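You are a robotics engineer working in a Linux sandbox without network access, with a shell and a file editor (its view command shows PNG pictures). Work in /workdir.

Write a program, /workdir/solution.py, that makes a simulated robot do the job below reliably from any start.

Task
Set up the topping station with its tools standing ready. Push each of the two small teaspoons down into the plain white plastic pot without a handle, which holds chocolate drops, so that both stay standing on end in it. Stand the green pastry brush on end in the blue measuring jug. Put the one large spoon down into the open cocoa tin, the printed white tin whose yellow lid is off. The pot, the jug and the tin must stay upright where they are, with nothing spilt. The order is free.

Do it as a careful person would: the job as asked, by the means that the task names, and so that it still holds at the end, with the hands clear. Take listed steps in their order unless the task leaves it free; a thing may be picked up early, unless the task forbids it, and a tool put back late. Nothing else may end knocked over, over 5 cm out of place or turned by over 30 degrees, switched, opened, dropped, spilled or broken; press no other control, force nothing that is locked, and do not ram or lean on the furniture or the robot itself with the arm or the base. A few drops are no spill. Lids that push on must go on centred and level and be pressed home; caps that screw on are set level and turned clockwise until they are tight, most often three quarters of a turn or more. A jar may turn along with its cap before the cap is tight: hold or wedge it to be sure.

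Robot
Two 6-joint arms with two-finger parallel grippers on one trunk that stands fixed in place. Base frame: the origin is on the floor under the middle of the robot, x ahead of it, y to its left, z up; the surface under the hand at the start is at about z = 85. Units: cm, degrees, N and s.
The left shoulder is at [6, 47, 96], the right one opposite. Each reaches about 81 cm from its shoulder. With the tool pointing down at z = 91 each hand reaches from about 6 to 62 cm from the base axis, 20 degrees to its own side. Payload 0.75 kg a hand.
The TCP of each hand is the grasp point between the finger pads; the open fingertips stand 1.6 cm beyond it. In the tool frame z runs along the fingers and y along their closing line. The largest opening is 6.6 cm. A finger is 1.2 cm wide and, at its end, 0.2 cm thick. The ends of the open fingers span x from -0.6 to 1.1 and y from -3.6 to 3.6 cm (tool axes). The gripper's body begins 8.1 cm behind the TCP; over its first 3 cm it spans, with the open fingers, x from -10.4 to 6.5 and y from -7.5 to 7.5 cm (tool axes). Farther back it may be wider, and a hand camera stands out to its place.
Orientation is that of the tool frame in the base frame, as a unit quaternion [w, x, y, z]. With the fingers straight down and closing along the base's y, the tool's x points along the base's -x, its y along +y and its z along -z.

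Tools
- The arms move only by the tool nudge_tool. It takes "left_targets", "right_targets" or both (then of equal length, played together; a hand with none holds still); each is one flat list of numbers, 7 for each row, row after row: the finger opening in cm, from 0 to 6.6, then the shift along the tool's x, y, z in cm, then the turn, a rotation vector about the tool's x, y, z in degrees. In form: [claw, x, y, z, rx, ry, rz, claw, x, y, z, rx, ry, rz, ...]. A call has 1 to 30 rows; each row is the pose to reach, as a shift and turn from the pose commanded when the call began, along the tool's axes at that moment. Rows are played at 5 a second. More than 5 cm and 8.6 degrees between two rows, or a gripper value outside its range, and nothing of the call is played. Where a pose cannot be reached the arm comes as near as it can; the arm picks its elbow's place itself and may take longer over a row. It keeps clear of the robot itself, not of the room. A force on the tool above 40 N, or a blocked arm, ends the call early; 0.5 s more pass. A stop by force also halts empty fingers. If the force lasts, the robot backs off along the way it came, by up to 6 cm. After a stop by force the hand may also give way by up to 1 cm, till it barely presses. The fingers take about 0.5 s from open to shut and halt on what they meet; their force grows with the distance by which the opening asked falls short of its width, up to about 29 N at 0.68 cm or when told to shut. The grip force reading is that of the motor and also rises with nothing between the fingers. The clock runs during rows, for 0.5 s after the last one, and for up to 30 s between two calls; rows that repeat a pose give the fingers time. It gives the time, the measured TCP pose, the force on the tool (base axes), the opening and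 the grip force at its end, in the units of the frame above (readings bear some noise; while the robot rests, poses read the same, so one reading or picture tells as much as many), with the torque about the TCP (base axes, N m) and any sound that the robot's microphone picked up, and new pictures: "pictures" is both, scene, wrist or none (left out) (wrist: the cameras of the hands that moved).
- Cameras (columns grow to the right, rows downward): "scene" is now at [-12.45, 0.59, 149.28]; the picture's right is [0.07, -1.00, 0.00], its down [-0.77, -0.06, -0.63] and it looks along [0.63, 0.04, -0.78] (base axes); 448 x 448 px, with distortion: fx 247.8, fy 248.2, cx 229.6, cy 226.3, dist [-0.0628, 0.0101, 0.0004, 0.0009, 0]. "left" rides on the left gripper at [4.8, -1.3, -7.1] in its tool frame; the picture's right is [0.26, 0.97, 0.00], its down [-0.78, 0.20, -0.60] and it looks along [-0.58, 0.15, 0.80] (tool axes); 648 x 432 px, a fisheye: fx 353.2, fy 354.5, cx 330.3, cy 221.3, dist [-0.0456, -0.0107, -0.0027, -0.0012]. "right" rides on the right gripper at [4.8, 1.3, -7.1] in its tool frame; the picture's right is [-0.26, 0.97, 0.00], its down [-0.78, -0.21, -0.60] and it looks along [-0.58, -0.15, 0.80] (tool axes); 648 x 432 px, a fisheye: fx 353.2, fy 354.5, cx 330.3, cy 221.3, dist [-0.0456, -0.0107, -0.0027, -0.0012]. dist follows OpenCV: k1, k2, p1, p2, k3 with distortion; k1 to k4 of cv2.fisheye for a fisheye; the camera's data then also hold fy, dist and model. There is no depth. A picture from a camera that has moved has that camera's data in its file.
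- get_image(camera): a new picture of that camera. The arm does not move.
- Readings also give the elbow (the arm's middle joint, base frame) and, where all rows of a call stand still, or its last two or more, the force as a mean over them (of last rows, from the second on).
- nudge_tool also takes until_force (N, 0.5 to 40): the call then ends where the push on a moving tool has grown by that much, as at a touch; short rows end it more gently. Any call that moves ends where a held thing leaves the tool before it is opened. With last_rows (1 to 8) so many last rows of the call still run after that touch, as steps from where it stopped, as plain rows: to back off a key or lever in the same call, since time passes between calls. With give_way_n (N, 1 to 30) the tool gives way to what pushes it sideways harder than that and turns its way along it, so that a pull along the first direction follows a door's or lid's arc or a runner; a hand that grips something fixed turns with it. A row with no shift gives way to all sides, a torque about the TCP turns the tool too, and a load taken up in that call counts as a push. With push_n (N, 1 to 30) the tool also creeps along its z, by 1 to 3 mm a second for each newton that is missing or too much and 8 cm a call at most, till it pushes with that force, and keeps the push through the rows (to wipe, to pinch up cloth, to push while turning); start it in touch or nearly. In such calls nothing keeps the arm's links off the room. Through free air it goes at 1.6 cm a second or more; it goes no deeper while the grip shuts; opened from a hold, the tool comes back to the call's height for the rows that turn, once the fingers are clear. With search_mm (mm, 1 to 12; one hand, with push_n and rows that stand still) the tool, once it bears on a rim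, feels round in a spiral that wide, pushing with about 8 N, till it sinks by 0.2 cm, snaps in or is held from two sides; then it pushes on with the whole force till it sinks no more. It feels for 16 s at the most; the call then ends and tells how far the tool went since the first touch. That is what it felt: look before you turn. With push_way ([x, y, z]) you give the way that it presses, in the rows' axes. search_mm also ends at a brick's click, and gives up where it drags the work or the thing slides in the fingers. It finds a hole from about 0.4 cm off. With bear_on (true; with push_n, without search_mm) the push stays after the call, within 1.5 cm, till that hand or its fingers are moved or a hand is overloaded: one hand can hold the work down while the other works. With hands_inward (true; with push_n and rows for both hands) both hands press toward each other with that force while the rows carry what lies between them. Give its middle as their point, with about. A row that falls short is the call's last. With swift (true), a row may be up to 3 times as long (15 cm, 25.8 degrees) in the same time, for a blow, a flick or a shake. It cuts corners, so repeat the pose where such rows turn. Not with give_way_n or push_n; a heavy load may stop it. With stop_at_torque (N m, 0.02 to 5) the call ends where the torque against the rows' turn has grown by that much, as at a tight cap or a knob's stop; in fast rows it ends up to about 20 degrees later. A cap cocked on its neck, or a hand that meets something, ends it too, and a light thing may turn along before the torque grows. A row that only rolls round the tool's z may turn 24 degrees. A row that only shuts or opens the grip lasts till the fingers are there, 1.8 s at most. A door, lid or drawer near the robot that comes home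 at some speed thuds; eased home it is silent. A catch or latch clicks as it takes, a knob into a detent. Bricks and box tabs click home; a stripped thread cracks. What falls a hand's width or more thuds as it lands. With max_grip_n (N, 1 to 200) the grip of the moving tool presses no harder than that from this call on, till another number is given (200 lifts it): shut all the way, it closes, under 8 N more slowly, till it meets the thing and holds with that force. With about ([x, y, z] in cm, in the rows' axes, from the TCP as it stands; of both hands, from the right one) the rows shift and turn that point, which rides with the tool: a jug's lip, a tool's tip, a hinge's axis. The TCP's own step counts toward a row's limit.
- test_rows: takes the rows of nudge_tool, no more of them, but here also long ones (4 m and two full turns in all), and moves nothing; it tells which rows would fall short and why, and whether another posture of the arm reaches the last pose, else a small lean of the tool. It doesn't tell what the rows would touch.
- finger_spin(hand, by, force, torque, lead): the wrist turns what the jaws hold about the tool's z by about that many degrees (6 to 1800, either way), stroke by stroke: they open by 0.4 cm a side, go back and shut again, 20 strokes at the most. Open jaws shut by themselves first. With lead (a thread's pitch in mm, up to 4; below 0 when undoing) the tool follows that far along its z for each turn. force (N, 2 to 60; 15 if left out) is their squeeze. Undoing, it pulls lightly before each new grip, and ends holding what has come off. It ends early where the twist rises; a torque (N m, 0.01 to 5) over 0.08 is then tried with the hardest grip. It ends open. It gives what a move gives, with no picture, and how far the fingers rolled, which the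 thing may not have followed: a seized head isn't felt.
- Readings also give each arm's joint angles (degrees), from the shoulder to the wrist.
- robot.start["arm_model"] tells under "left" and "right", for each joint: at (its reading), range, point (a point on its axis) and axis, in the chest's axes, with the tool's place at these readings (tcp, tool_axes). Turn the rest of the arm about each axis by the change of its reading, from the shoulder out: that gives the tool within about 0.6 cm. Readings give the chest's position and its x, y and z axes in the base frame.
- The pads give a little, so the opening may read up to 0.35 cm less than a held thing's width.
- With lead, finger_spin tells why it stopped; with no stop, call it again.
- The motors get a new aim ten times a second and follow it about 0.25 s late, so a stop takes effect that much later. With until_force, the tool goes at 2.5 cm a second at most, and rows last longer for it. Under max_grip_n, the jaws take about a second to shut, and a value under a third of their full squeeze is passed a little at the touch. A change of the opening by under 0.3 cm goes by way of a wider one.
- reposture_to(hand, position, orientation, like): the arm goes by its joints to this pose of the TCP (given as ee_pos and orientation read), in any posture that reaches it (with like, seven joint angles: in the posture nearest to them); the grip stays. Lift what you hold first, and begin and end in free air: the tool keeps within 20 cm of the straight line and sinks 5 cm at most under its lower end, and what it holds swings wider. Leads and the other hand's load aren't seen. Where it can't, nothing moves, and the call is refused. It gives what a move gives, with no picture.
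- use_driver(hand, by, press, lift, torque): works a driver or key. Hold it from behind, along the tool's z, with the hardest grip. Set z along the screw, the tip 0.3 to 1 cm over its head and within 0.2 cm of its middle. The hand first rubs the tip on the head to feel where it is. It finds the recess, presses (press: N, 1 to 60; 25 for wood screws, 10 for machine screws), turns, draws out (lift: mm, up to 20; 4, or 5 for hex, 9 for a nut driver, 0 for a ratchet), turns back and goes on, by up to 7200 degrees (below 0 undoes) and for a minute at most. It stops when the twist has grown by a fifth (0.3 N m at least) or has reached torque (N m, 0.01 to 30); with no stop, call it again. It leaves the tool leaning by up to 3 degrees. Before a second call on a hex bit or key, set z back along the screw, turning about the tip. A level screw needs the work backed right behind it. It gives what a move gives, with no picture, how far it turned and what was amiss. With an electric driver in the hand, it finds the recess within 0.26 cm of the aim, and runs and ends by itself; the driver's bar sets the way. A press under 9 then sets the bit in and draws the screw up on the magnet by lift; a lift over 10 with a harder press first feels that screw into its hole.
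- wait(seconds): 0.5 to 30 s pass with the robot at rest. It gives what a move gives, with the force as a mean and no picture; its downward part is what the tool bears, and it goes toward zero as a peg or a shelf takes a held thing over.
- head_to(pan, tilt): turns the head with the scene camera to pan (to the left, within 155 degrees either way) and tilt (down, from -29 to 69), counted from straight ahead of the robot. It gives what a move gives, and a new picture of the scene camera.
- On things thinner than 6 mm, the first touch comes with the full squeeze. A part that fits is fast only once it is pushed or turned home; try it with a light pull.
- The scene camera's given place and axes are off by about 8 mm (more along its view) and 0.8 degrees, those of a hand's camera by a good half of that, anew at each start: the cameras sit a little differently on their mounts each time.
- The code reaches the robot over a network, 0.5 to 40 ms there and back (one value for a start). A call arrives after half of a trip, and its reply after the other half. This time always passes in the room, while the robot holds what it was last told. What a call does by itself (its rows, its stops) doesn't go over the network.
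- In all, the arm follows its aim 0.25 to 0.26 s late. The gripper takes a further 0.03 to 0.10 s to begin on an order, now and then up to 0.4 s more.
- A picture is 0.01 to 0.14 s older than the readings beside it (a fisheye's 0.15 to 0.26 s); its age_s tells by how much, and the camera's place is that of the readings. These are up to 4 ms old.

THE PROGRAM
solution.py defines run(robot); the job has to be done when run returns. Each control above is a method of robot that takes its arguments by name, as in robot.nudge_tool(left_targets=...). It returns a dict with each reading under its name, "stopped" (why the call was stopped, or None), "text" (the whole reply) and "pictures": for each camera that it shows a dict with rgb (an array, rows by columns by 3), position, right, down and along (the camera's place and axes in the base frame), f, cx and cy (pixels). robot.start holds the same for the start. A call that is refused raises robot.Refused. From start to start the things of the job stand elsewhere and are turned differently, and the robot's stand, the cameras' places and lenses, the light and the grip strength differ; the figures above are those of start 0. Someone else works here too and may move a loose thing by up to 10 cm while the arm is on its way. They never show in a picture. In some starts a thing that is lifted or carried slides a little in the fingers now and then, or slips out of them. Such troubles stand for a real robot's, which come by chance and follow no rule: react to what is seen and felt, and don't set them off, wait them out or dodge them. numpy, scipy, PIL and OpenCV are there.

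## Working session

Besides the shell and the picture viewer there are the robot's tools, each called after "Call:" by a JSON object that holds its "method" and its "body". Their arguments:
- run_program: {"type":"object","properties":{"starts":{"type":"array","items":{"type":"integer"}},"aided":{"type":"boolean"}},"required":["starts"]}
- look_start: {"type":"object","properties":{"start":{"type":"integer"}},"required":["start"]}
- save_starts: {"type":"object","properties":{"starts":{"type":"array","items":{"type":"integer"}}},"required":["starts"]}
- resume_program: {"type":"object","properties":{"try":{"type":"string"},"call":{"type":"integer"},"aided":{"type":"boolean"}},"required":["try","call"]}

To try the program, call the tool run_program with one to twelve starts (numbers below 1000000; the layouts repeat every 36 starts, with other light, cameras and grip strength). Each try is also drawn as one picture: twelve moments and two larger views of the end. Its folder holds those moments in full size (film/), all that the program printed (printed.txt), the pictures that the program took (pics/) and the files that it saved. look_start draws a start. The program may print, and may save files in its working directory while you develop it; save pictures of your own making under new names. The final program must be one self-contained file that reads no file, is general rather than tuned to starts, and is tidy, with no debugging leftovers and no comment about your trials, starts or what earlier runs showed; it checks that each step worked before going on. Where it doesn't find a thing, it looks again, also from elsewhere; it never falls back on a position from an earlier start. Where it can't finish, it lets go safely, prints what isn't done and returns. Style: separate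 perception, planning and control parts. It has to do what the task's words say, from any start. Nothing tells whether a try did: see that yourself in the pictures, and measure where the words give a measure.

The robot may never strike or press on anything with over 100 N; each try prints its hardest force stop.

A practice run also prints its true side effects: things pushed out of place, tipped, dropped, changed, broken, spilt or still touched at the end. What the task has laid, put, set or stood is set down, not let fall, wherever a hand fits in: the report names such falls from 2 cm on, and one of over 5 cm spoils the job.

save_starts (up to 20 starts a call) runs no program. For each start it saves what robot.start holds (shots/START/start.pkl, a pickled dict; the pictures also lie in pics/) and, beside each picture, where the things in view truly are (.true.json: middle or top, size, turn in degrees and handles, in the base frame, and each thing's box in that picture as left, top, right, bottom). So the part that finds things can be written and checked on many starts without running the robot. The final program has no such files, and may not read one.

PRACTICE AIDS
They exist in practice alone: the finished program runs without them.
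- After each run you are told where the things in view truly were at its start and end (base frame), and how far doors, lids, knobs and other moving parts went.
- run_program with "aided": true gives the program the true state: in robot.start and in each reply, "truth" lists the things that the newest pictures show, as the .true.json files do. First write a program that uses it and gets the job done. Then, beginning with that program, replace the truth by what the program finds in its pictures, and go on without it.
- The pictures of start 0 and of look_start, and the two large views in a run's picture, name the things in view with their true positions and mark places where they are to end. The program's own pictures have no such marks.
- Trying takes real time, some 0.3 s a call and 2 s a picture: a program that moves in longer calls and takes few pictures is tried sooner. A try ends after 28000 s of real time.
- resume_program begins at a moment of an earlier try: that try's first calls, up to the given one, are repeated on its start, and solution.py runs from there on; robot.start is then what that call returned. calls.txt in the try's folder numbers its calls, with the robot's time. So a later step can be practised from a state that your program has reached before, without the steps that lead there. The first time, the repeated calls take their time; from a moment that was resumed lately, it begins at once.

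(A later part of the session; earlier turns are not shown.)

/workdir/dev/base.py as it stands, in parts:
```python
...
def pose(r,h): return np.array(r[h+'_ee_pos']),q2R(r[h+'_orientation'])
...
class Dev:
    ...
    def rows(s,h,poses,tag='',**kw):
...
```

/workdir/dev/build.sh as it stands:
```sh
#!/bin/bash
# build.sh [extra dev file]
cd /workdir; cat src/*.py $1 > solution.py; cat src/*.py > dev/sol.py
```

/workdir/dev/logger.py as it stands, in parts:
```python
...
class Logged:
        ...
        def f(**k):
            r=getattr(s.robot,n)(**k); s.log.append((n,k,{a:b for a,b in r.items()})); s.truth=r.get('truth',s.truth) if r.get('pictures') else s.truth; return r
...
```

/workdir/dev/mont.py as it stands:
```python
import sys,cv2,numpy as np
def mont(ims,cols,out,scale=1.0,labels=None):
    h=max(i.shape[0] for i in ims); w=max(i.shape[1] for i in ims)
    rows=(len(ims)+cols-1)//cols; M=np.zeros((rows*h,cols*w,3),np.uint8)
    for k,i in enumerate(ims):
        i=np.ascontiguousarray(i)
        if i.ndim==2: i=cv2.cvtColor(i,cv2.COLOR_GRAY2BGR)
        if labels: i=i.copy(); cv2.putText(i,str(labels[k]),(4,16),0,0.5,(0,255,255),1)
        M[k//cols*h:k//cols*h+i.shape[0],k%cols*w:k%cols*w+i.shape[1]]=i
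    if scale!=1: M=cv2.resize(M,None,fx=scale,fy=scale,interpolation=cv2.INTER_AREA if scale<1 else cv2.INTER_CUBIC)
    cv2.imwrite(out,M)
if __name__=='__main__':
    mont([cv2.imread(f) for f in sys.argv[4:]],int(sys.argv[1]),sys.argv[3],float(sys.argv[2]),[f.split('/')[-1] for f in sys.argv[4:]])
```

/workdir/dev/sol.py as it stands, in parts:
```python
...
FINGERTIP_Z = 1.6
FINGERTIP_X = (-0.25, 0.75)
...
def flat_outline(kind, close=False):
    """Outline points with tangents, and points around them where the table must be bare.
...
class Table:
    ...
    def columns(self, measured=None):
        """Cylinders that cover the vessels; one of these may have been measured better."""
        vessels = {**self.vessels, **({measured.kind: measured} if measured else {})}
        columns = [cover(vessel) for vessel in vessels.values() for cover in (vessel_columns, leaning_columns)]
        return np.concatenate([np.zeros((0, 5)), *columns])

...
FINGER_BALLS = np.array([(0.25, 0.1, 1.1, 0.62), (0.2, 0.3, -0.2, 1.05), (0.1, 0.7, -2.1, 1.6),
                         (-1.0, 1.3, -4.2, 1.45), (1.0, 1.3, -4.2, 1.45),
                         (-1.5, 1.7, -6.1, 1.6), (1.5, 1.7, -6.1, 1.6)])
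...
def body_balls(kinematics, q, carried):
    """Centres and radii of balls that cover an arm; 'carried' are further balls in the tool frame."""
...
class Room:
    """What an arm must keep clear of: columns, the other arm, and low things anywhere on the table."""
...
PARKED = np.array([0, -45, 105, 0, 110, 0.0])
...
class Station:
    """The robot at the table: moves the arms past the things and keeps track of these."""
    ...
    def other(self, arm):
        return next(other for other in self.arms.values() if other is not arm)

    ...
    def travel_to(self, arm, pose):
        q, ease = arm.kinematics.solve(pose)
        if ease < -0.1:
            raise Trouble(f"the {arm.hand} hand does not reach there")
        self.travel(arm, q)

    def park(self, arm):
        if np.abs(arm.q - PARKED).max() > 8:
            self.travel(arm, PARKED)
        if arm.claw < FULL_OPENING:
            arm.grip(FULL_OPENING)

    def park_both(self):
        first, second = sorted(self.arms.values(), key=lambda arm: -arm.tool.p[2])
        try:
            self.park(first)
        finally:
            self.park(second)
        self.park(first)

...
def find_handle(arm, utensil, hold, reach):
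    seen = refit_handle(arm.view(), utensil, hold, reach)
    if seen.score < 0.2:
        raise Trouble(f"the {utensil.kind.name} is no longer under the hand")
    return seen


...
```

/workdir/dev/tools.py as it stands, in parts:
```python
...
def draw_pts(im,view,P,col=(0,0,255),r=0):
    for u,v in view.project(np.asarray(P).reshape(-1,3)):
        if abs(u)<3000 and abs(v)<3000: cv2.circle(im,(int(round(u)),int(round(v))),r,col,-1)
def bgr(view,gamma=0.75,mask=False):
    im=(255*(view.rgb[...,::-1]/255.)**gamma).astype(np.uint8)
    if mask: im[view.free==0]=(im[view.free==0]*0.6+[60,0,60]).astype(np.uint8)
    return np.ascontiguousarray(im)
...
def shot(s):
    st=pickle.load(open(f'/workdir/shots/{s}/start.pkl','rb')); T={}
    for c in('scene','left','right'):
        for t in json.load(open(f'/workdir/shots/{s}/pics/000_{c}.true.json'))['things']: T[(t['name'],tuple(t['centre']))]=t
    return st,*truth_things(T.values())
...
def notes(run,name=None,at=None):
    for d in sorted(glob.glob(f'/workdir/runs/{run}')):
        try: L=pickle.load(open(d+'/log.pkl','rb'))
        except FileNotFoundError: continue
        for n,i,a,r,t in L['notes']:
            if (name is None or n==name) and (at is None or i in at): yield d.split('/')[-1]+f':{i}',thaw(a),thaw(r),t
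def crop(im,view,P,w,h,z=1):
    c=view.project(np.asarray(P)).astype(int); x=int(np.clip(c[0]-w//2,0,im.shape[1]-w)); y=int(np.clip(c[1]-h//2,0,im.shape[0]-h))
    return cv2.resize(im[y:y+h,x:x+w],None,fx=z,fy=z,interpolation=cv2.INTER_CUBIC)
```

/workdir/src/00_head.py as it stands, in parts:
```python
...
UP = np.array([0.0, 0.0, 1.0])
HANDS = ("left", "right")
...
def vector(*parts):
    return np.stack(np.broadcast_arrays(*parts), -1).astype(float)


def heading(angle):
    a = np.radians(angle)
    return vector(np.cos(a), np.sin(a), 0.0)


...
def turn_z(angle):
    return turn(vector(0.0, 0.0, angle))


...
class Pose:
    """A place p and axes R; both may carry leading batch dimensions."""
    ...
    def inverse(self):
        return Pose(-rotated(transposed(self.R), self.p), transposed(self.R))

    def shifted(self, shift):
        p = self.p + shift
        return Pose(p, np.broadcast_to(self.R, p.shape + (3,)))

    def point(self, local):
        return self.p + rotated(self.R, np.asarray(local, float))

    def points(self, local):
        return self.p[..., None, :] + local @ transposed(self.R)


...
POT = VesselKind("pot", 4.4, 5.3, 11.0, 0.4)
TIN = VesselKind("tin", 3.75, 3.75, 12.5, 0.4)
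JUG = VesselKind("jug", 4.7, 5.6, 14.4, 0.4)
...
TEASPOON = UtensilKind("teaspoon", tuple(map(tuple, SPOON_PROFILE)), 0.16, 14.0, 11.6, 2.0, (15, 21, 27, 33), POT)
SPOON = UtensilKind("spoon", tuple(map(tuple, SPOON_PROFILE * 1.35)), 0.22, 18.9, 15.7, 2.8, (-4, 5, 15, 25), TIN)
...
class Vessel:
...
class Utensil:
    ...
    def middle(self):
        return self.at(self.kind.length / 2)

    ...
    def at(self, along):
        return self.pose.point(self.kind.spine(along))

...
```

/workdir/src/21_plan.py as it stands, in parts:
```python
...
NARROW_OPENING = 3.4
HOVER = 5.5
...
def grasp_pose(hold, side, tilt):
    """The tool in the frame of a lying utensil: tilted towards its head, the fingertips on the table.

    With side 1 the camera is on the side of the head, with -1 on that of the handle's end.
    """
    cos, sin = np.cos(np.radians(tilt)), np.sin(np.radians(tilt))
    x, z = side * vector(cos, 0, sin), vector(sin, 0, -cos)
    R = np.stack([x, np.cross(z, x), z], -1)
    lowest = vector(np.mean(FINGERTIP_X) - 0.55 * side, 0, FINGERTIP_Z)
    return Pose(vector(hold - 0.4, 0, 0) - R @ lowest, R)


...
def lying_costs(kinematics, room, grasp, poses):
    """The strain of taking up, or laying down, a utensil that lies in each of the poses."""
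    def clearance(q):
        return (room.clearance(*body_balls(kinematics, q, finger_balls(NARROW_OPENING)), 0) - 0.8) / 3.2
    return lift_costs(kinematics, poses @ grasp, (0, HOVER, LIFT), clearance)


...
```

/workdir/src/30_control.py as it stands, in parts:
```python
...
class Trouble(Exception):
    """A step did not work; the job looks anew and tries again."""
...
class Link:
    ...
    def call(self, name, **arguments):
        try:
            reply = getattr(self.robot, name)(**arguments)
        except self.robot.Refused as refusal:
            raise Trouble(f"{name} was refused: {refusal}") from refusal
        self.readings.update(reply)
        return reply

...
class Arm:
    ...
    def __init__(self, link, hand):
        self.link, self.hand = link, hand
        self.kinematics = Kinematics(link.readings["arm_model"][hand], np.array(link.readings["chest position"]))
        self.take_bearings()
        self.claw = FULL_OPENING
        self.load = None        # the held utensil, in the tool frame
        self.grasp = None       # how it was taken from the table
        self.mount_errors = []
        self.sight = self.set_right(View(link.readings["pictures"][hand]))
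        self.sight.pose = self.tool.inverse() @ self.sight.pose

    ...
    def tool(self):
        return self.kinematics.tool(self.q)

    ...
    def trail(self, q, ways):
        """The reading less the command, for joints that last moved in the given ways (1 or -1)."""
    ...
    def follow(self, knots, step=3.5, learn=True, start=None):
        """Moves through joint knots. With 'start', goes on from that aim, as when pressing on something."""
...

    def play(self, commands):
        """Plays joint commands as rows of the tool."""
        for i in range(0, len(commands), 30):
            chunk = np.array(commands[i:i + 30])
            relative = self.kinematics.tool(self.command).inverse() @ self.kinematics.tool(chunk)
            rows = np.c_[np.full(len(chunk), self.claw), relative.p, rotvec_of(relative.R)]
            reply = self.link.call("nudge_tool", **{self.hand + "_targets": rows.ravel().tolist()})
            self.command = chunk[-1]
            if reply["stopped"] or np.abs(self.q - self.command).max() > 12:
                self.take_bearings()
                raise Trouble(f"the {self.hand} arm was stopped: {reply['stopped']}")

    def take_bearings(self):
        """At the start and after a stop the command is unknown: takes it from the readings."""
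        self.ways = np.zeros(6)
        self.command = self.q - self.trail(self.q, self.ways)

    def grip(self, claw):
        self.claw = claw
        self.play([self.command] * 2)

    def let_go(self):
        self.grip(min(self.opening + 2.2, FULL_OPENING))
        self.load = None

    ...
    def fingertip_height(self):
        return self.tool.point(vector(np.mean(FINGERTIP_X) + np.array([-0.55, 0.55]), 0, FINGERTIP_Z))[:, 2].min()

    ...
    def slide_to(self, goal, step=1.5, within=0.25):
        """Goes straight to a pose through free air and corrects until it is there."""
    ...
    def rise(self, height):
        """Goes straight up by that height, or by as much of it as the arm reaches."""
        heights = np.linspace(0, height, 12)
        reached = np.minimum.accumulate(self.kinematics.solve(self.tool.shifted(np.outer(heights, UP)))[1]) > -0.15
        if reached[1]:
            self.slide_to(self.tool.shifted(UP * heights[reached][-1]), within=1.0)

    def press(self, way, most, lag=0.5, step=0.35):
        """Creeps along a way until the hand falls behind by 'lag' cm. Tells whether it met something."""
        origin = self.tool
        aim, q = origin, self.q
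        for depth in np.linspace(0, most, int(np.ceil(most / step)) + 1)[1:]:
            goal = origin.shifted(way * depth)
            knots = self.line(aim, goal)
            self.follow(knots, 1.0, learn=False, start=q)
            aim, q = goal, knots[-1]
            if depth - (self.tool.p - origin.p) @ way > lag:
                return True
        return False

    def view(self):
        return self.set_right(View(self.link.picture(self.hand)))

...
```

```bash
cd /workdir; python3 - <<'E'
import re
p='src/30_control.py'; s=open(p).read()
old=s[s.index('    def press(self'):s.index('    def view(self):')]
new='''    def press(self, way, most, lag=0.45, step=0.3, keep=0.2):
        """Creeps along a way until the hand falls behind by 'lag' cm, and eases that to 'keep' cm.

        Tells whether it met something.
        """
        origin = self.tool
        aim, q = origin, self.q
        depths = np.linspace(0, most, int(np.ceil(most / step)) + 1)
        commands = [self.command]
        for depth in depths[1:]:
            goal = origin.shifted(way * depth)
            knots = self.line(aim, goal)
            self.follow(knots, 1.0, learn=False, start=q)
            aim, q = goal, knots[-1]
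            commands.append(self.command)
            reached = (self.tool.p - origin.p) @ way
            if depth - reached > lag:
                self.play([[np.interp(reached + keep, depths[:len(commands)], joint) for joint in np.transpose(commands)]])
                return True
        return False

'''
s=s.replace(old,new)
s=s.replace('''    def play(self, commands):
        """Plays joint commands as rows of the tool."""''','''    def play(self, commands, **options):
        """Plays joint commands as rows of the tool."""''')
s=s.replace('''**{self.hand + "_targets": rows.ravel().tolist()})''','''**{self.hand + "_targets": rows.ravel().tolist()}, **options)''')
s=s.replace('''                self.take_bearings()
                raise Trouble(f"the {self.hand} arm was stopped''','''                self.ways, self.command = np.zeros(6), self.q
                raise Trouble(f"the {self.hand} arm was stopped''')
s=s.replace('''        self.take_bearings()
        self.claw''','''        self.ways = np.zeros(6)
        self.command = self.q - self.trail(self.q, self.ways)
        self.claw''')
old=s[s.index('    def take_bearings'):s.index('    def let_go')]
s=s.replace(old,'''    def grip(self, claw, **options):
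        self.claw = claw
        self.play([self.command] * 2, **options)

''')
open(p,'w').write(s)
p='src/21_plan.py'; s=open(p).read()
s=s.replace("np.mean(FINGERTIP_X) - 0.55 * side, 0","np.mean(FINGERTIP_X) - 0.55 * side * np.sign(tilt), 0")
s=s.replace("    return Pose(vector(hold - 0.4, 0, 0) - R @ lowest, R)","    middle = vector(np.mean(FINGERTIP_X), 0, FINGERTIP_Z)\n    return Pose(vector(hold - (R @ middle)[0], 0, -(R @ lowest)[2]), R)")
open(p,'w').write(s)
E
cat > dev/e7.py <<'E'

import pickle as _pk, traceback as _tb
np.set_printoptions(precision=2,suppress=True,linewidth=200)
def run(robot):
    st=Station(robot); link=st.link; out=[]
    link.call('head_to',pan=0,tilt=44)
    seed=int(abs(robot.start['head pan, tilt'][0])*10); rng=np.random.default_rng(seed)
    cfg=[(TEASPOON,h,t,f) for h in (2.0,2.8) for t in (10,24) for f in (10,200)]+[(SPOON,4.6,t,f) for t in (5,22) for f in (12,200)]
    st.park_both()
    def truth(): return link.call('get_image',camera='scene')['truth']
    T=truth()
    for t in T:
        k={'cocoa tin':TIN,'chocolate drop pot':POT,'measuring jug':JUG}.get(t['name'])
        if k: st.table.vessels[k]=Vessel(k,np.array([*t['centre'][:2],85.])-(1.5*heading(t['yaw']) if k is JUG else 0),handle_bearings=(t['yaw'],) if k is JUG else ())
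    last=None
    for n in rng.permutation(len(cfg)):
        kind,hold,tilt,force=cfg[n]
        try:
            us=[Utensil(kind,Pose(np.array([*t['centre'][:2],85.])-heading(t['yaw'])*kind.length/2,turn_z(t['yaw']))) for t in T if t['name']==kind.name and t['tilt']<10 and t['centre'][2]<86.2 and t['centre'][2]>85]
            opts=[]
            for u,hand,side in itertools.product(us,HANDS,(1,-1)):
                g=grasp_pose(hold,side,tilt); a=st.arms[hand]
                room=Room(st.table.columns(),body_balls(st.other(a).kinematics,PARKED,FINGER_BALLS))
                opts.append((lying_costs(a.kinematics,room,g,u.pose[None])[0]+rng.uniform(0,1.5),u,a,side,g))
            c,u,arm,side,g=min(opts,key=lambda o:o[0])
            if not np.isfinite(c): out.append(f'{kind.name} {hold} {tilt} none'); continue
            st.park(st.other(arm))
            if arm.claw<6.6: arm.grip(6.6)
            st.travel_to(arm,(u.pose@g).shifted(UP*HOVER))
            u=find_handle(arm,u,hold,3.6)
            arm.slide_to((u.pose@g).shifted(UP*(HOVER-1.5))); arm.grip(NARROW_OPENING)
            for _ in range(3):
                arm.slide_to((u.pose@g).shifted(UP*1.3)); arm.press(-UP,4.5)
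                f0=link.readings[arm.hand+'_force'][2]; z0=arm.fingertip_height()
                u=find_handle(arm,Utensil(kind,u.pose.shifted(UP*np.clip(z0-u.pose.p[2],-2,0.8))),hold,1.8)
                miss=(u.pose.inverse()@arm.tool).p-g.p
                if abs(miss[0])<0.4 and abs(miss[1])<0.7: break
                arm.rise(1.3)
            arm.grip(0,max_grip_n=force); o=[arm.opening]; z1=arm.fingertip_height(); f1=link.readings[arm.hand+'_force']; gf=link.readings[arm.hand+'_grasp_force']
            down=arm.tool; arm.grasp=g; arm.load=Utensil(kind,g.inverse())
            line=f'{kind.name[:3]} h{hold} t{tilt} F{force} {arm.hand[0]} s{side} miss{miss[:2]} z{z0:.2f} {z1-z0:.2f} f{f0:.0f} {f1[2]:.0f} g{gf:.0f}'
            try:
                arm.rise(3); o.append(arm.opening); arm.rise(8); o.append(arm.opening)
                tt=[t for t in truth() if t['name']==kind.name and t['centre'][2]>88]
                line+=f" tilt{[t['tilt'] for t in tt]} dz{[round(t['centre'][2]-arm.fingertip_height(),1) for t in tt]}"
                q=arm.q; arm.follow([q+[6,-4,-4,0,-20,0],q+[-6,-4,-4,0,-20,0],q],2.5); o.append(arm.opening)
                arm.slide_to(down.shifted(UP*1.2),within=0.6); o.append(arm.opening); arm.press(-UP,3,step=0.45)
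            except Trouble as e: line+=' '+str(e)[-70:-40]
            out.append(line+f' open {o}')
            arm.let_go(); arm.rise(9)
        except Trouble as e:
            out.append(f'{kind.name} {hold} {tilt} TROUBLE {str(e)[:90]}')
            try: arm.load=None; arm.grip(3.4); arm.rise(9)
            except Trouble: pass
        except Exception: out.append(_tb.format_exc()[-500:]); break
        T2=truth(); 
        if len([t for t in T2 if 'spoon' in t['name']])<3: st.park_both(); T2=truth()
        T=T2
    print('\n'.join(out))
E
dev/build.sh dev/e7.py; python3 -c "import solution"; python3 - <<'E'
import sys; sys.path.insert(0,'/workdir/dev')
from tools import *
for s in range(36):
    st,U,V=shot(s); print(s,' '.join(f'{u.kind.name[0]}({u.middle[0]:.0f},{u.middle[1]:.0f},{u.yaw:.0f})' for u in U),'|',' '.join(f'{k.name}({v.foot[0]:.0f},{v.foot[1]:.0f})' for k,v in V.items()))
E
```

```text
0 t(34,-4,9) t(32,5,17) b(28,-19,82) s(31,32,-141) | pot(63,-5) jug(49,-26) tin(48,23)
1 t(37,3,-115) t(29,-1,96) b(27,-27,-100) s(35,23,60) | pot(59,-6) jug(53,-29) tin(55,7)
2 t(48,15,-78) t(39,1,-150) b(40,-22,-54) s(39,32,-97) | pot(61,4) jug(63,-28) tin(50,28)
3 t(46,-21,172) t(31,-14,-127) b(34,-36,-175) s(28,15,-58) | pot(71,-16) jug(60,-38) tin(45,-0)
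4 t(50,17,-101) t(31,21,4) b(33,-6,-140) s(39,39,-76) | pot(63,12) jug(50,-13) tin(62,26)
5 t(44,8,42) t(34,32,117) b(40,-16,-137) s(47,42,-60) | pot(68,11) jug(61,-22) tin(69,29)
6 t(40,-9,174) t(38,10,6) b(28,-26,-97) s(37,26,-90) | pot(66,-4) jug(48,-28) tin(46,21)
7 t(42,-17,60) t(32,-9,-71) b(31,-36,-60) s(44,17,97) | pot(55,-10) jug(65,-27) tin(62,7)
8 t(49,13,-111) t(42,26,-9) b(31,-13,58) s(38,43,103) | pot(68,14) jug(68,-10) tin(60,35)
9 t(34,-7,2) t(39,10,11) b(44,-17,3) s(38,32,-125) | pot(61,4) jug(70,-17) tin(64,20)
10 t(42,-7,-168) t(27,4,99) b(34,-25,150) s(36,23,141) | pot(62,-1) jug(64,-21) tin(57,14)
11 t(43,12,0) t(29,24,133) b(31,2,173) s(41,43,-15) | pot(59,12) jug(54,-7) tin(59,30)
12 t(44,-8,-111) t(40,5,-10) b(37,-29,85) s(44,21,-178) | pot(58,-2) jug(67,-24) tin(61,16)
13 t(42,-19,121) t(32,-6,89) b(38,-46,-75) s(45,7,52) | pot(58,-19) jug(69,-38) tin(60,-5)
14 t(44,7,-78) t(36,20,93) b(30,-12,-93) s(47,27,100) | pot(54,4) jug(60,-26) tin(57,16)
15 t(48,3,-116) t(36,4,129) b(32,-20,79) s(42,33,45) | pot(63,-6) jug(66,-30) tin(62,17)
16 t(33,-9,1) t(41,-1,-157) b(38,-27,123) s(35,27,88) | pot(58,4) jug(71,-19) tin(52,20)
17 t(50,-12,45) t(39,-3,96) b(29,-35,75) s(36,18,49) | pot(69,-16) jug(48,-45) tin(55,5)
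18 t(38,14,-90) t(28,18,-94) b(29,-7,64) s(40,35,-9) | pot(61,7) jug(51,-18) tin(52,24)
19 t(49,-19,5) t(29,-6,-112) b(30,-26,-59) s(38,5,104) | pot(57,-30) jug(48,-52) tin(58,-0)
20 t(50,-14,113) t(31,-15,154) b(32,-38,115) s(28,10,95) | pot(68,-16) jug(61,-40) tin(52,3)
21 t(39,5,6) t(34,-6,-63) b(37,-28,-116) s(33,14,0) | pot(57,-9) jug(58,-29) tin(51,15)
22 t(41,-5,-100) t(29,-1,-160) b(33,-24,151) s(30,24,99) | pot(56,-20) jug(44,-39) tin(57,4)
23 t(47,-3,-138) t(32,5,-158) b(28,-20,-116) s(36,24,-154) | pot(64,-14) jug(53,-34) tin(58,10)
24 t(47,-11,70) t(33,-11,-142) b(42,-37,-62) s(34,16,-73) | pot(60,-15) jug(67,-37) tin(56,4)
25 t(44,10,46) t(29,15,16) b(40,-17,-87) s(38,39,-120) | pot(69,15) jug(58,-5) tin(50,22)
26 t(52,-15,23) t(31,-23,-159) b(47,-39,-86) s(34,7,60) | pot(70,-23) jug(66,-45) tin(64,2)
27 t(40,-1,-9) t(31,13,-11) b(49,-9,0) s(47,38,150) | pot(58,5) jug(56,-28) tin(64,18)
28 t(28,1,97) t(42,6,88) b(32,-17,135) s(32,24,-157) | pot(68,8) jug(60,-16) tin(49,24)
29 t(46,-15,93) t(34,-14,40) b(35,-34,-68) s(48,22,-148) | pot(64,-9) jug(65,-29) tin(68,7)
30 t(48,-3,83) t(49,9,176) b(45,-24,-132) s(44,18,-13) | pot(64,-3) jug(72,-32) tin(63,12)
31 t(46,-15,93) t(32,-9,57) b(27,-33,112) s(41,2,-4) | pot(59,-12) jug(54,-31) tin(47,16)
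32 t(43,-11,41) t(29,0,108) b(33,-39,1) s(40,21,13) | pot(62,-9) jug(63,-32) tin(52,6)
33 t(32,-4,-172) t(30,-16,-5) b(34,-41,72) s(36,12,22) | pot(68,-18) jug(53,-40) tin(56,2)
34 t(50,9,-69) t(26,8,97) b(30,-11,-154) s(48,34,-125) | pot(66,8) jug(66,-10) tin(70,27)
35 t(37,1,34) t(36,12,14) b(28,-28,-60) s(32,22,-23) | pot(54,2) jug(62,-21) tin(50,23)
```

Call:
{"method": "run_program", "body": {"starts": [0,8,22,28], "aided": true}}

```text
start 0: the program ran to its end; ended at 334 s after 240 calls; force stops 1, the hardest at 40 N; side effects: none; picture: runs/011_start0/film.png
truly, at the start (base frame, cm): teaspoon middle [33.9, -4.0, 85.7], turned 9.0 degrees; chocolate drop pot middle [63.0, -5.4, 90.5], turned 132.0 degrees; teaspoon middle [32.2, 5.4, 85.7], turned 17.0 degrees; pastry brush middle [27.7, -19.3, 85.5], turned 82.0 degrees; measuring jug middle [50.7, -26.1, 92.2], turned 5.0 degrees; spoon middle [30.7, 32.0, 85.9], turned -141.0 degrees; cocoa tin middle [47.9, 23.3, 91.3], turned 141.0 degrees; shallow steel basin middle [39.4, -66.7, 87.7], turned -90.0 degrees; tapered steel bowl middle [57.1, -48.0, 88.0], turned -90.0 degrees; pastry brush middle [62.0, 43.7, 85.5], turned -78.0 degrees
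truly, at the end (base frame, cm): teaspoon middle [32.2, -4.3, 85.7], turned 5.0 degrees; chocolate drop pot middle [63.0, -5.4, 90.5], turned 132.0 degrees; teaspoon middle [32.1, 7.6, 85.7], turned 19.0 degrees; pastry brush middle [27.7, -19.3, 85.5], turned 82.0 degrees; measuring jug middle [50.7, -26.1, 92.2], turned 5.0 degrees; spoon middle [29.9, 32.5, 85.9], turned -137.0 degrees; cocoa tin middle [47.9, 23.3, 91.3], turned 141.0 degrees; shallow steel basin middle [39.4, -66.7, 87.7], turned -90.0 degrees
spoon 4.6 5 TROUBLE the left arm was stopped: stopped in row 1 (left hand): the force on the tool passed its l
tea h2.8 t10 F200 l s1 miss[0.26 0.16] z85.04 -0.10 f11 10 g30 tilt[11] dz[np.float64(0.7)] open [0.7, 0.7, 0.7, 0.7, 0.7]
spo h4.6 t22 F12 l s1 miss[-0.09 -0.35] z85.20 -0.08 f18 17 g12 e held thing left the tool; th open [1.03]
tea h2.0 t10 F10 l s1 miss[0.34 0.37] z85.05 -0.06 f11 9 g9 tilt[56] dz[np.float64(-3.6)] open [0.86, 0.86, 0.86, 0.86, 0.86]
tea h2.0 t10 F200 r s-1 miss[-0.04 -0.04] z85.14 -0.02 f9 3 g30 tilt[2] dz[np.float64(0.6)] open [0.83, 0.83, 0.81, 0.81, 0.81]
spo h4.6 t5 F12 l s1 miss[-0.07  0.1 ] z85.04 -0.03 f13 14 g14 tilt[20] dz[np.float64(-1.0)] open [1.04, 1.04, 1.03, 1.04, 1.04]
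tea h2.0 t24 F10 r s1 miss[ 0.29 -0.09] z84.66 -0.01 f7 9 g11 tilt[41] dz[np.float64(-2.4)] e held thing left the tool; th open [0.86, 0.85, 0.85, 0.76]
tea h2.0 t24 F200 l s1 miss[0.24 0.19] z85.18 -0.03 f11 11 g29 e held thing left the tool; th open [0.76]
Traceback (most recent call last):
  File "solution.py", line 1774, in run
    c,u,arm,side,g=min(opts,key=lambda o:o[0])
                   ~~~^^^^^^^^^^^^^^^^^^^^^^^^
ValueError: min() iterable argument is empty

start 8: the program ran to its end; ended at 404 s after 313 calls; force stops 0; side effects: none; picture: runs/011_start8/film.png
truly, at the start (base frame, cm): teaspoon middle [48.9, 12.7, 85.7], turned -111.0 degrees; chocolate drop pot middle [68.3, 14.5, 90.5], turned -120.0 degrees; teaspoon middle [42.0, 26.4, 85.7], turned -9.0 degrees; pastry brush middle [31.4, -13.5, 85.5], turned 58.0 degrees; measuring jug middle [69.0, -9.0, 92.2], turned 25.0 degrees; spoon middle [37.7, 43.0, 85.9], turned 103.0 degrees; cocoa tin middle [60.2, 34.7, 91.3], turned 5.0 degrees; shallow steel basin middle [39.4, -66.7, 87.7], turned -90.0 degrees; tapered steel bowl middle [57.1, -48.0, 88.0], turned -90.0 degrees
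truly, at the end (base frame, cm): teaspoon middle [51.8, 20.2, 85.7], turned -109.0 degrees; chocolate drop pot middle [68.3, 14.5, 90.5], turned -120.0 degrees; teaspoon middle [42.3, 27.3, 85.7], turned -10.0 degrees; pastry brush middle [31.4, -13.5, 85.5], turned 58.0 degrees; measuring jug middle [69.0, -9.0, 92.2], turned 25.0 degrees; spoon middle [36.8, 42.9, 85.9], turned 98.0 degrees; cocoa tin middle [60.2, 34.7, 91.3], turned 5.0 degrees; pastry brush middle [62.0, 55.7, 85.5], turned -78.0 degrees; shallow steel basin middle [39.4, -66.7, 87.7], turned -90.0 degrees
tea h2.0 t24 F10 l s-1 miss[2.31 0.26] z85.31 1.60 f8 -4 g13 tilt[] dz[] open [0.0, 0.0, 0.0, 0.0, 0.0]
spo h4.6 t5 F12 l s-1 miss[-1.11 -0.05] z85.09 1.50 f15 -7 g16 tilt[] dz[] open [0.0, 0.0, 0.0, 0.0, 0.0]
tea h2.8 t10 F10 l s-1 miss[ 0.18 -0.19] z84.95 0.03 f15 7 g10 tilt[1] dz[np.float64(0.7)] open [0.8, 0.77, 0.77, 0.77, 0.77]
tea h2.0 t10 F200 l s-1 miss[-0.27  0.1 ] z84.94 0.01 f15 10 g22 e held thing left the tool; th open [0.84, 0.91]
spo h4.6 t22 F200 l s1 miss[0.15 0.28] z85.14 -0.11 f13 13 g22 tilt[1] dz[np.float64(0.9)] open [1.01, 1.01, 1.01, 1.01, 1.01]
tea h2.8 t24 F10 l s-1 miss[0.26 0.06] z84.97 -0.06 f8 6 g14 tilt[8] dz[np.float64(0.8)] open [0.73, 0.73, 0.73, 0.73, 0.73]
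spo h4.6 t5 F200 l s1 miss[ 0.22 -0.01] z85.05 0.01 f14 13 g22 tilt[8] dz[np.float64(0.9)] open [0.98, 0.98, 0.98, 0.98, 0.98]
teaspoon 2.8 24 none
teaspoon 2.8 10 none
spo h4.6 t22 F12 l s-1 miss[-0.14 -0.01] z85.15 0.00 f11 12 g11 tilt[51] dz[np.float64(-3.9)] open [1.08, 1.08, 1.08, 1.08, 1.08]
teaspoon 2.0 10 none
teaspoon 2.0 24 none

start 22: the program ran to its end; ended at 129 s after 98 calls; force stops 0; side effects: none; picture: runs/011_start22/film.png
truly, at the start (base frame, cm): teaspoon middle [41.0, -5.0, 85.7], turned -100.0 degrees; chocolate drop pot middle [56.0, -20.4, 90.5], turned 79.0 degrees; teaspoon middle [28.7, -0.8, 85.7], turned -160.0 degrees; pastry brush middle [33.1, -23.6, 85.5], turned 151.0 degrees; measuring jug middle [45.3, -39.1, 92.2], turned -5.0 degrees; spoon middle [30.2, 23.8, 85.9], turned 99.0 degrees; cocoa tin middle [57.3, 3.8, 91.3], turned 11.0 degrees; pastry brush middle [57.7, 30.0, 85.5], turned -78.0 degrees
truly, at the end (base frame, cm): teaspoon middle [41.4, -4.8, 85.7], turned -98.0 degrees; chocolate drop pot middle [56.0, -20.4, 90.5], turned 79.0 degrees; teaspoon middle [28.7, -0.8, 85.7], turned -160.0 degrees; pastry brush middle [33.1, -23.6, 85.5], turned 151.0 degrees; measuring jug middle [45.3, -39.1, 92.2], turned -5.0 degrees; spoon middle [28.4, 23.5, 85.9], turned 113.0 degrees; cocoa tin middle [57.3, 3.8, 91.3], turned 11.0 degrees; pastry brush middle [57.7, 30.0, 85.5], turned -78.0 degrees; lid middle [70.7, 15.0, 85.9], turned -90.0 degrees
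tea h2.0 t24 F200 l s1 miss[ 0.33 -0.1 ] z85.48 -0.01 f12 10 g33 tilt[2] dz[np.float64(0.2)] open [0.75, 0.75, 0.75, 0.78, 0.78]
tea h2.8 t24 F200 l s-1 miss[0.05 0.09] z85.57 -0.08 f9 8 g33 tilt[3] dz[np.float64(0.1)] open [0.72, 0.72, 0.72, 0.69, 0.69]
spo h4.6 t22 F200 l s1 miss[-0.35  0.46] z84.87 -0.10 f13 9 g33 tilt[86] dz[np.float64(1.0)] open [0.99, 0.15, 0.15, 0.15, 0.15]
Traceback (most recent call last):
  File "solution.py", line 1774, in run
    c,u,arm,side,g=min(opts,key=lambda o:o[0])
                   ~~~^^^^^^^^^^^^^^^^^^^^^^^^
ValueError: min() iterable argument is empty

start 28: the program ran to its end; ended at 504 s after 377 calls; force stops 0; side effects: none; picture: runs/011_start28/film.png
truly, at the start (base frame, cm): teaspoon middle [27.5, 0.8, 85.7], turned 97.0 degrees; chocolate drop pot middle [68.4, 8.0, 90.5], turned -37.0 degrees; teaspoon middle [42.0, 6.0, 85.7], turned 88.0 degrees; pastry brush middle [31.9, -16.9, 85.5], turned 135.0 degrees; measuring jug middle [61.8, -15.6, 92.2], turned -2.0 degrees; spoon middle [32.5, 24.3, 85.9], turned -157.0 degrees; cocoa tin middle [49.3, 23.8, 91.3], turned -104.0 degrees; tapered steel bowl middle [57.1, -58.0, 88.0], turned -90.0 degrees; shallow steel basin middle [39.4, -76.7, 87.7], turned -90.0 degrees
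truly, at the end (base frame, cm): teaspoon middle [24.2, 3.0, 85.7], turned 101.0 degrees; chocolate drop pot middle [68.4, 8.0, 90.5], turned -37.0 degrees; teaspoon middle [41.6, 6.4, 85.7], turned 90.0 degrees; pastry brush middle [31.9, -16.9, 85.5], turned 135.0 degrees; measuring jug middle [61.8, -15.6, 92.2], turned -2.0 degrees; spoon middle [33.4, 30.5, 85.9], turned -161.0 degrees; cocoa tin middle [49.3, 23.8, 91.3], turned -104.0 degrees
tea h2.0 t10 F200 r s-1 miss[-0.24 -0.09] z85.43 -0.10 f8 6 g32 tilt[9] dz[np.float64(0.4)] open [0.8, 0.8, 0.78, 0.78, 0.78]
tea h2.0 t10 F10 r s1 miss[-0.02 -0.29] z85.45 -0.09 f12 9 g19 tilt[0] dz[np.float64(0.3)] open [0.83, 0.83, 0.83, 0.83, 0.83]
spo h4.6 t5 F12 l s-1 miss[ 1.78 -0.04] z85.10 1.42 f17 -6 g19 tilt[] dz[] open [0.0, 0.0, 0.0, 0.0, 0.0]
tea h2.0 t24 F10 r s1 miss[ 0.24 -0.03] z85.69 0.08 f5 8 g9 tilt[30] dz[np.float64(-2.6)] open [0.85, 0.85, 0.87, 0.87, 0.85]
spoon 4.6 22 none
spo h4.6 t5 F200 l s-1 miss[-1.77  0.01] z85.09 1.40 f12 -7 g25 tilt[] dz[] open [0.0, 0.0, 0.0, 0.0, 0.0]
tea h2.8 t24 F200 r s1 miss[0.28 0.1 ] z85.63 0.02 f12 9 g33 tilt[10] dz[np.float64(-0.0)] open [0.7, 0.7, 0.7, 0.7, 0.7]
tea h2.8 t24 F10 r s-1 miss[-0.11 -0.16] z85.68 -0.06 f6 6 g21 tilt[5] dz[np.float64(-0.0)] open [0.77, 0.77, 0.77, 0.77, 0.77]
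tea h2.8 t10 F10 r s-1 miss[0.17 0.1 ] z85.43 -0.06 f10 7 g12 tilt[1] dz[np.float64(0.3)] open [0.77, 0.77, 0.77, 0.77, 0.77]
tea h2.0 t24 F200 r s-1 miss[ 0.11 -0.2 ] z85.65 -0.04 f6 6 g33 tilt[1] dz[np.float64(0.0)] open [0.81, 0.81, 0.81, 0.81, 0.81]
tea h2.8 t10 F200 r s1 miss[0.03 0.27] z85.35 0.00 f11 11 g33 tilt[14] dz[np.float64(0.3)] open [0.7, 0.7, 0.7, 0.7, 0.7]
spoon 4.6 22 none
```

```bash
cd /workdir/dev
cat > t2.py <<'E'
from tools import *
ims=[];labs=[]
for tag,a,r,t in notes('010_*','refit_handle'):
    v,g,p,reach=a
    d=g.pose.inverse().point(r.pose.p)
    if reach<2 and abs(d[0])>0.75:
        im=bgr(v,mask=False); 
        big=cv2.resize(im,None,fx=1,fy=1)
        draw_pts(im,v,r.pose.points(flat_outline(r.kind,True)[0]),(0,0,255),1); draw_pts(im,v,g.pose.points(flat_outline(r.kind,True)[0][9:18]),(0,255,0),1)
        ims.append(crop(im,v,g.at(1.5),250,250)); labs.append(f'{tag[9:]} {d[0]:.1f} {r.score:.2f}')
print(len(ims))
mont(ims[:20],5,'m.png',labels=labs)
E
rm -f m.png; python3 t2.py
```

```text
18
```

View /workdir/dev/m.png

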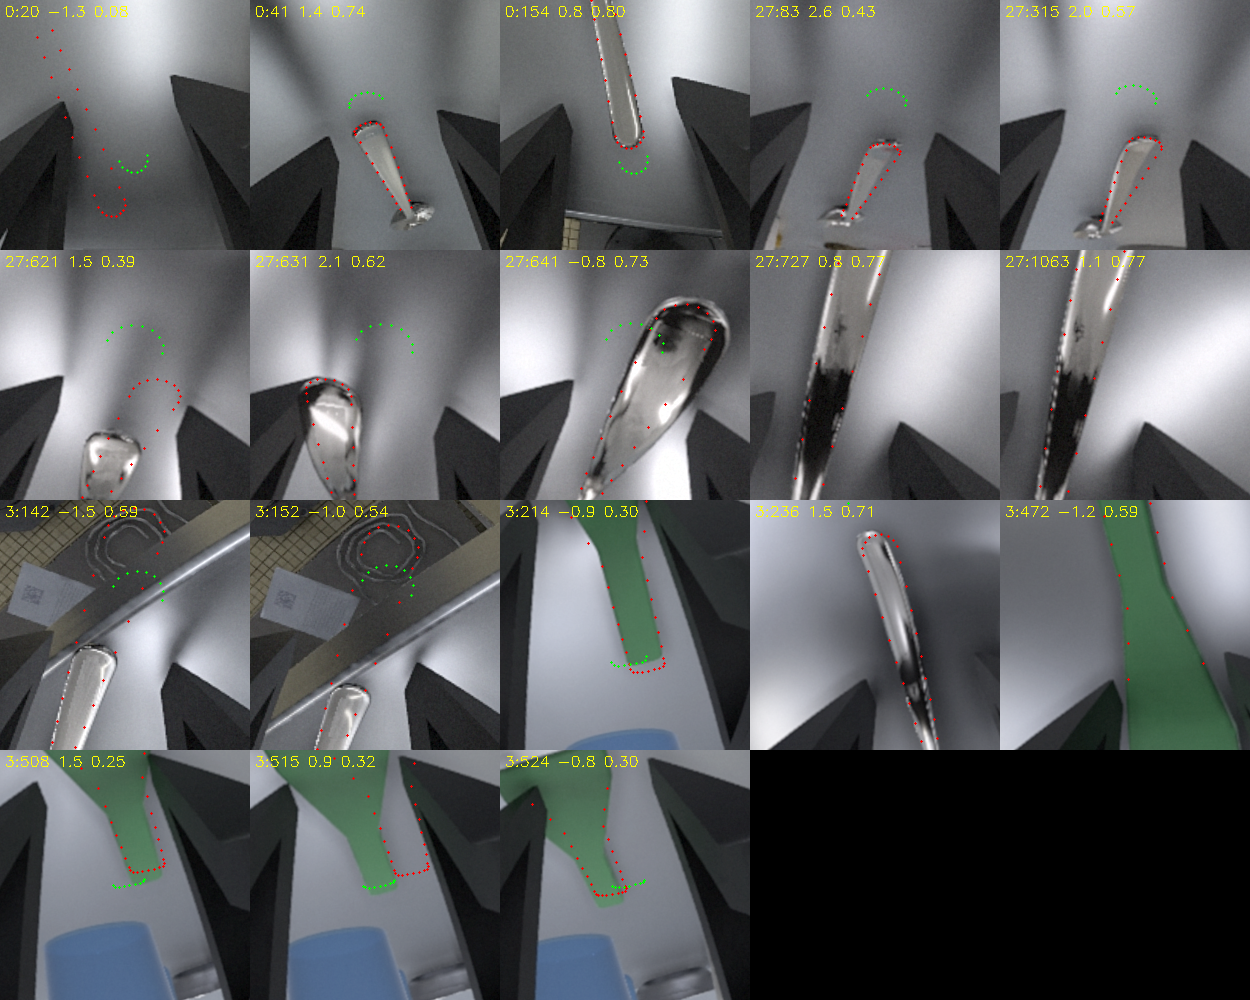

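```bash
cd /workdir/dev; ls ../runs/011_start8/pics | grep png | head -14 | tr '\n' ' '; ls ../runs/011_start28/pics | grep png | head -40 | tr '\n' ' '; cat > t2.py <<'E'
from tools import *
fs=[f for f in sorted(glob.glob('/workdir/runs/011_start8/pics/*left.png')) if '000' not in f][:8]+[f for f in sorted(glob.glob('/workdir/runs/011_start28/pics/*left.png')) if '000' not in f][:8]
mont([cv2.imread(f)[20:330,150:500] for f in fs],4,'m.png',0.9,[f.split('/')[-1] for f in fs])
E
rm -f m.png; python3 t2.py
```

```text
000_left.png 000_right.png 000_scene.png 001_scene.png 005_scene.png 007_left.png 019_left.png 031_left.png 042_left.png 049_scene.png 065_scene.png 070_left.png 083_left.png 096_left.png 000_left.png 000_right.png 000_scene.png 001_scene.png 005_scene.png 007_right.png 019_right.png 031_right.png 036_scene.png 049_scene.png 054_right.png 066_right.png 078_right.png 083_scene.png 096_scene.png 101_left.png 109_left.png 124_left.png 136_left.png 142_scene.png 156_scene.png 161_right.png 172_right.png 176_scene.png 188_scene.png 193_left.png 205_left.png 215_left.png 226_left.png 231_scene.png 244_scene.png 248_right.png 259_right.png 263_scene.png 274_scene.png 278_right.png 290_right.png 301_right.png 306_scene.png 317_scene.png 
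```

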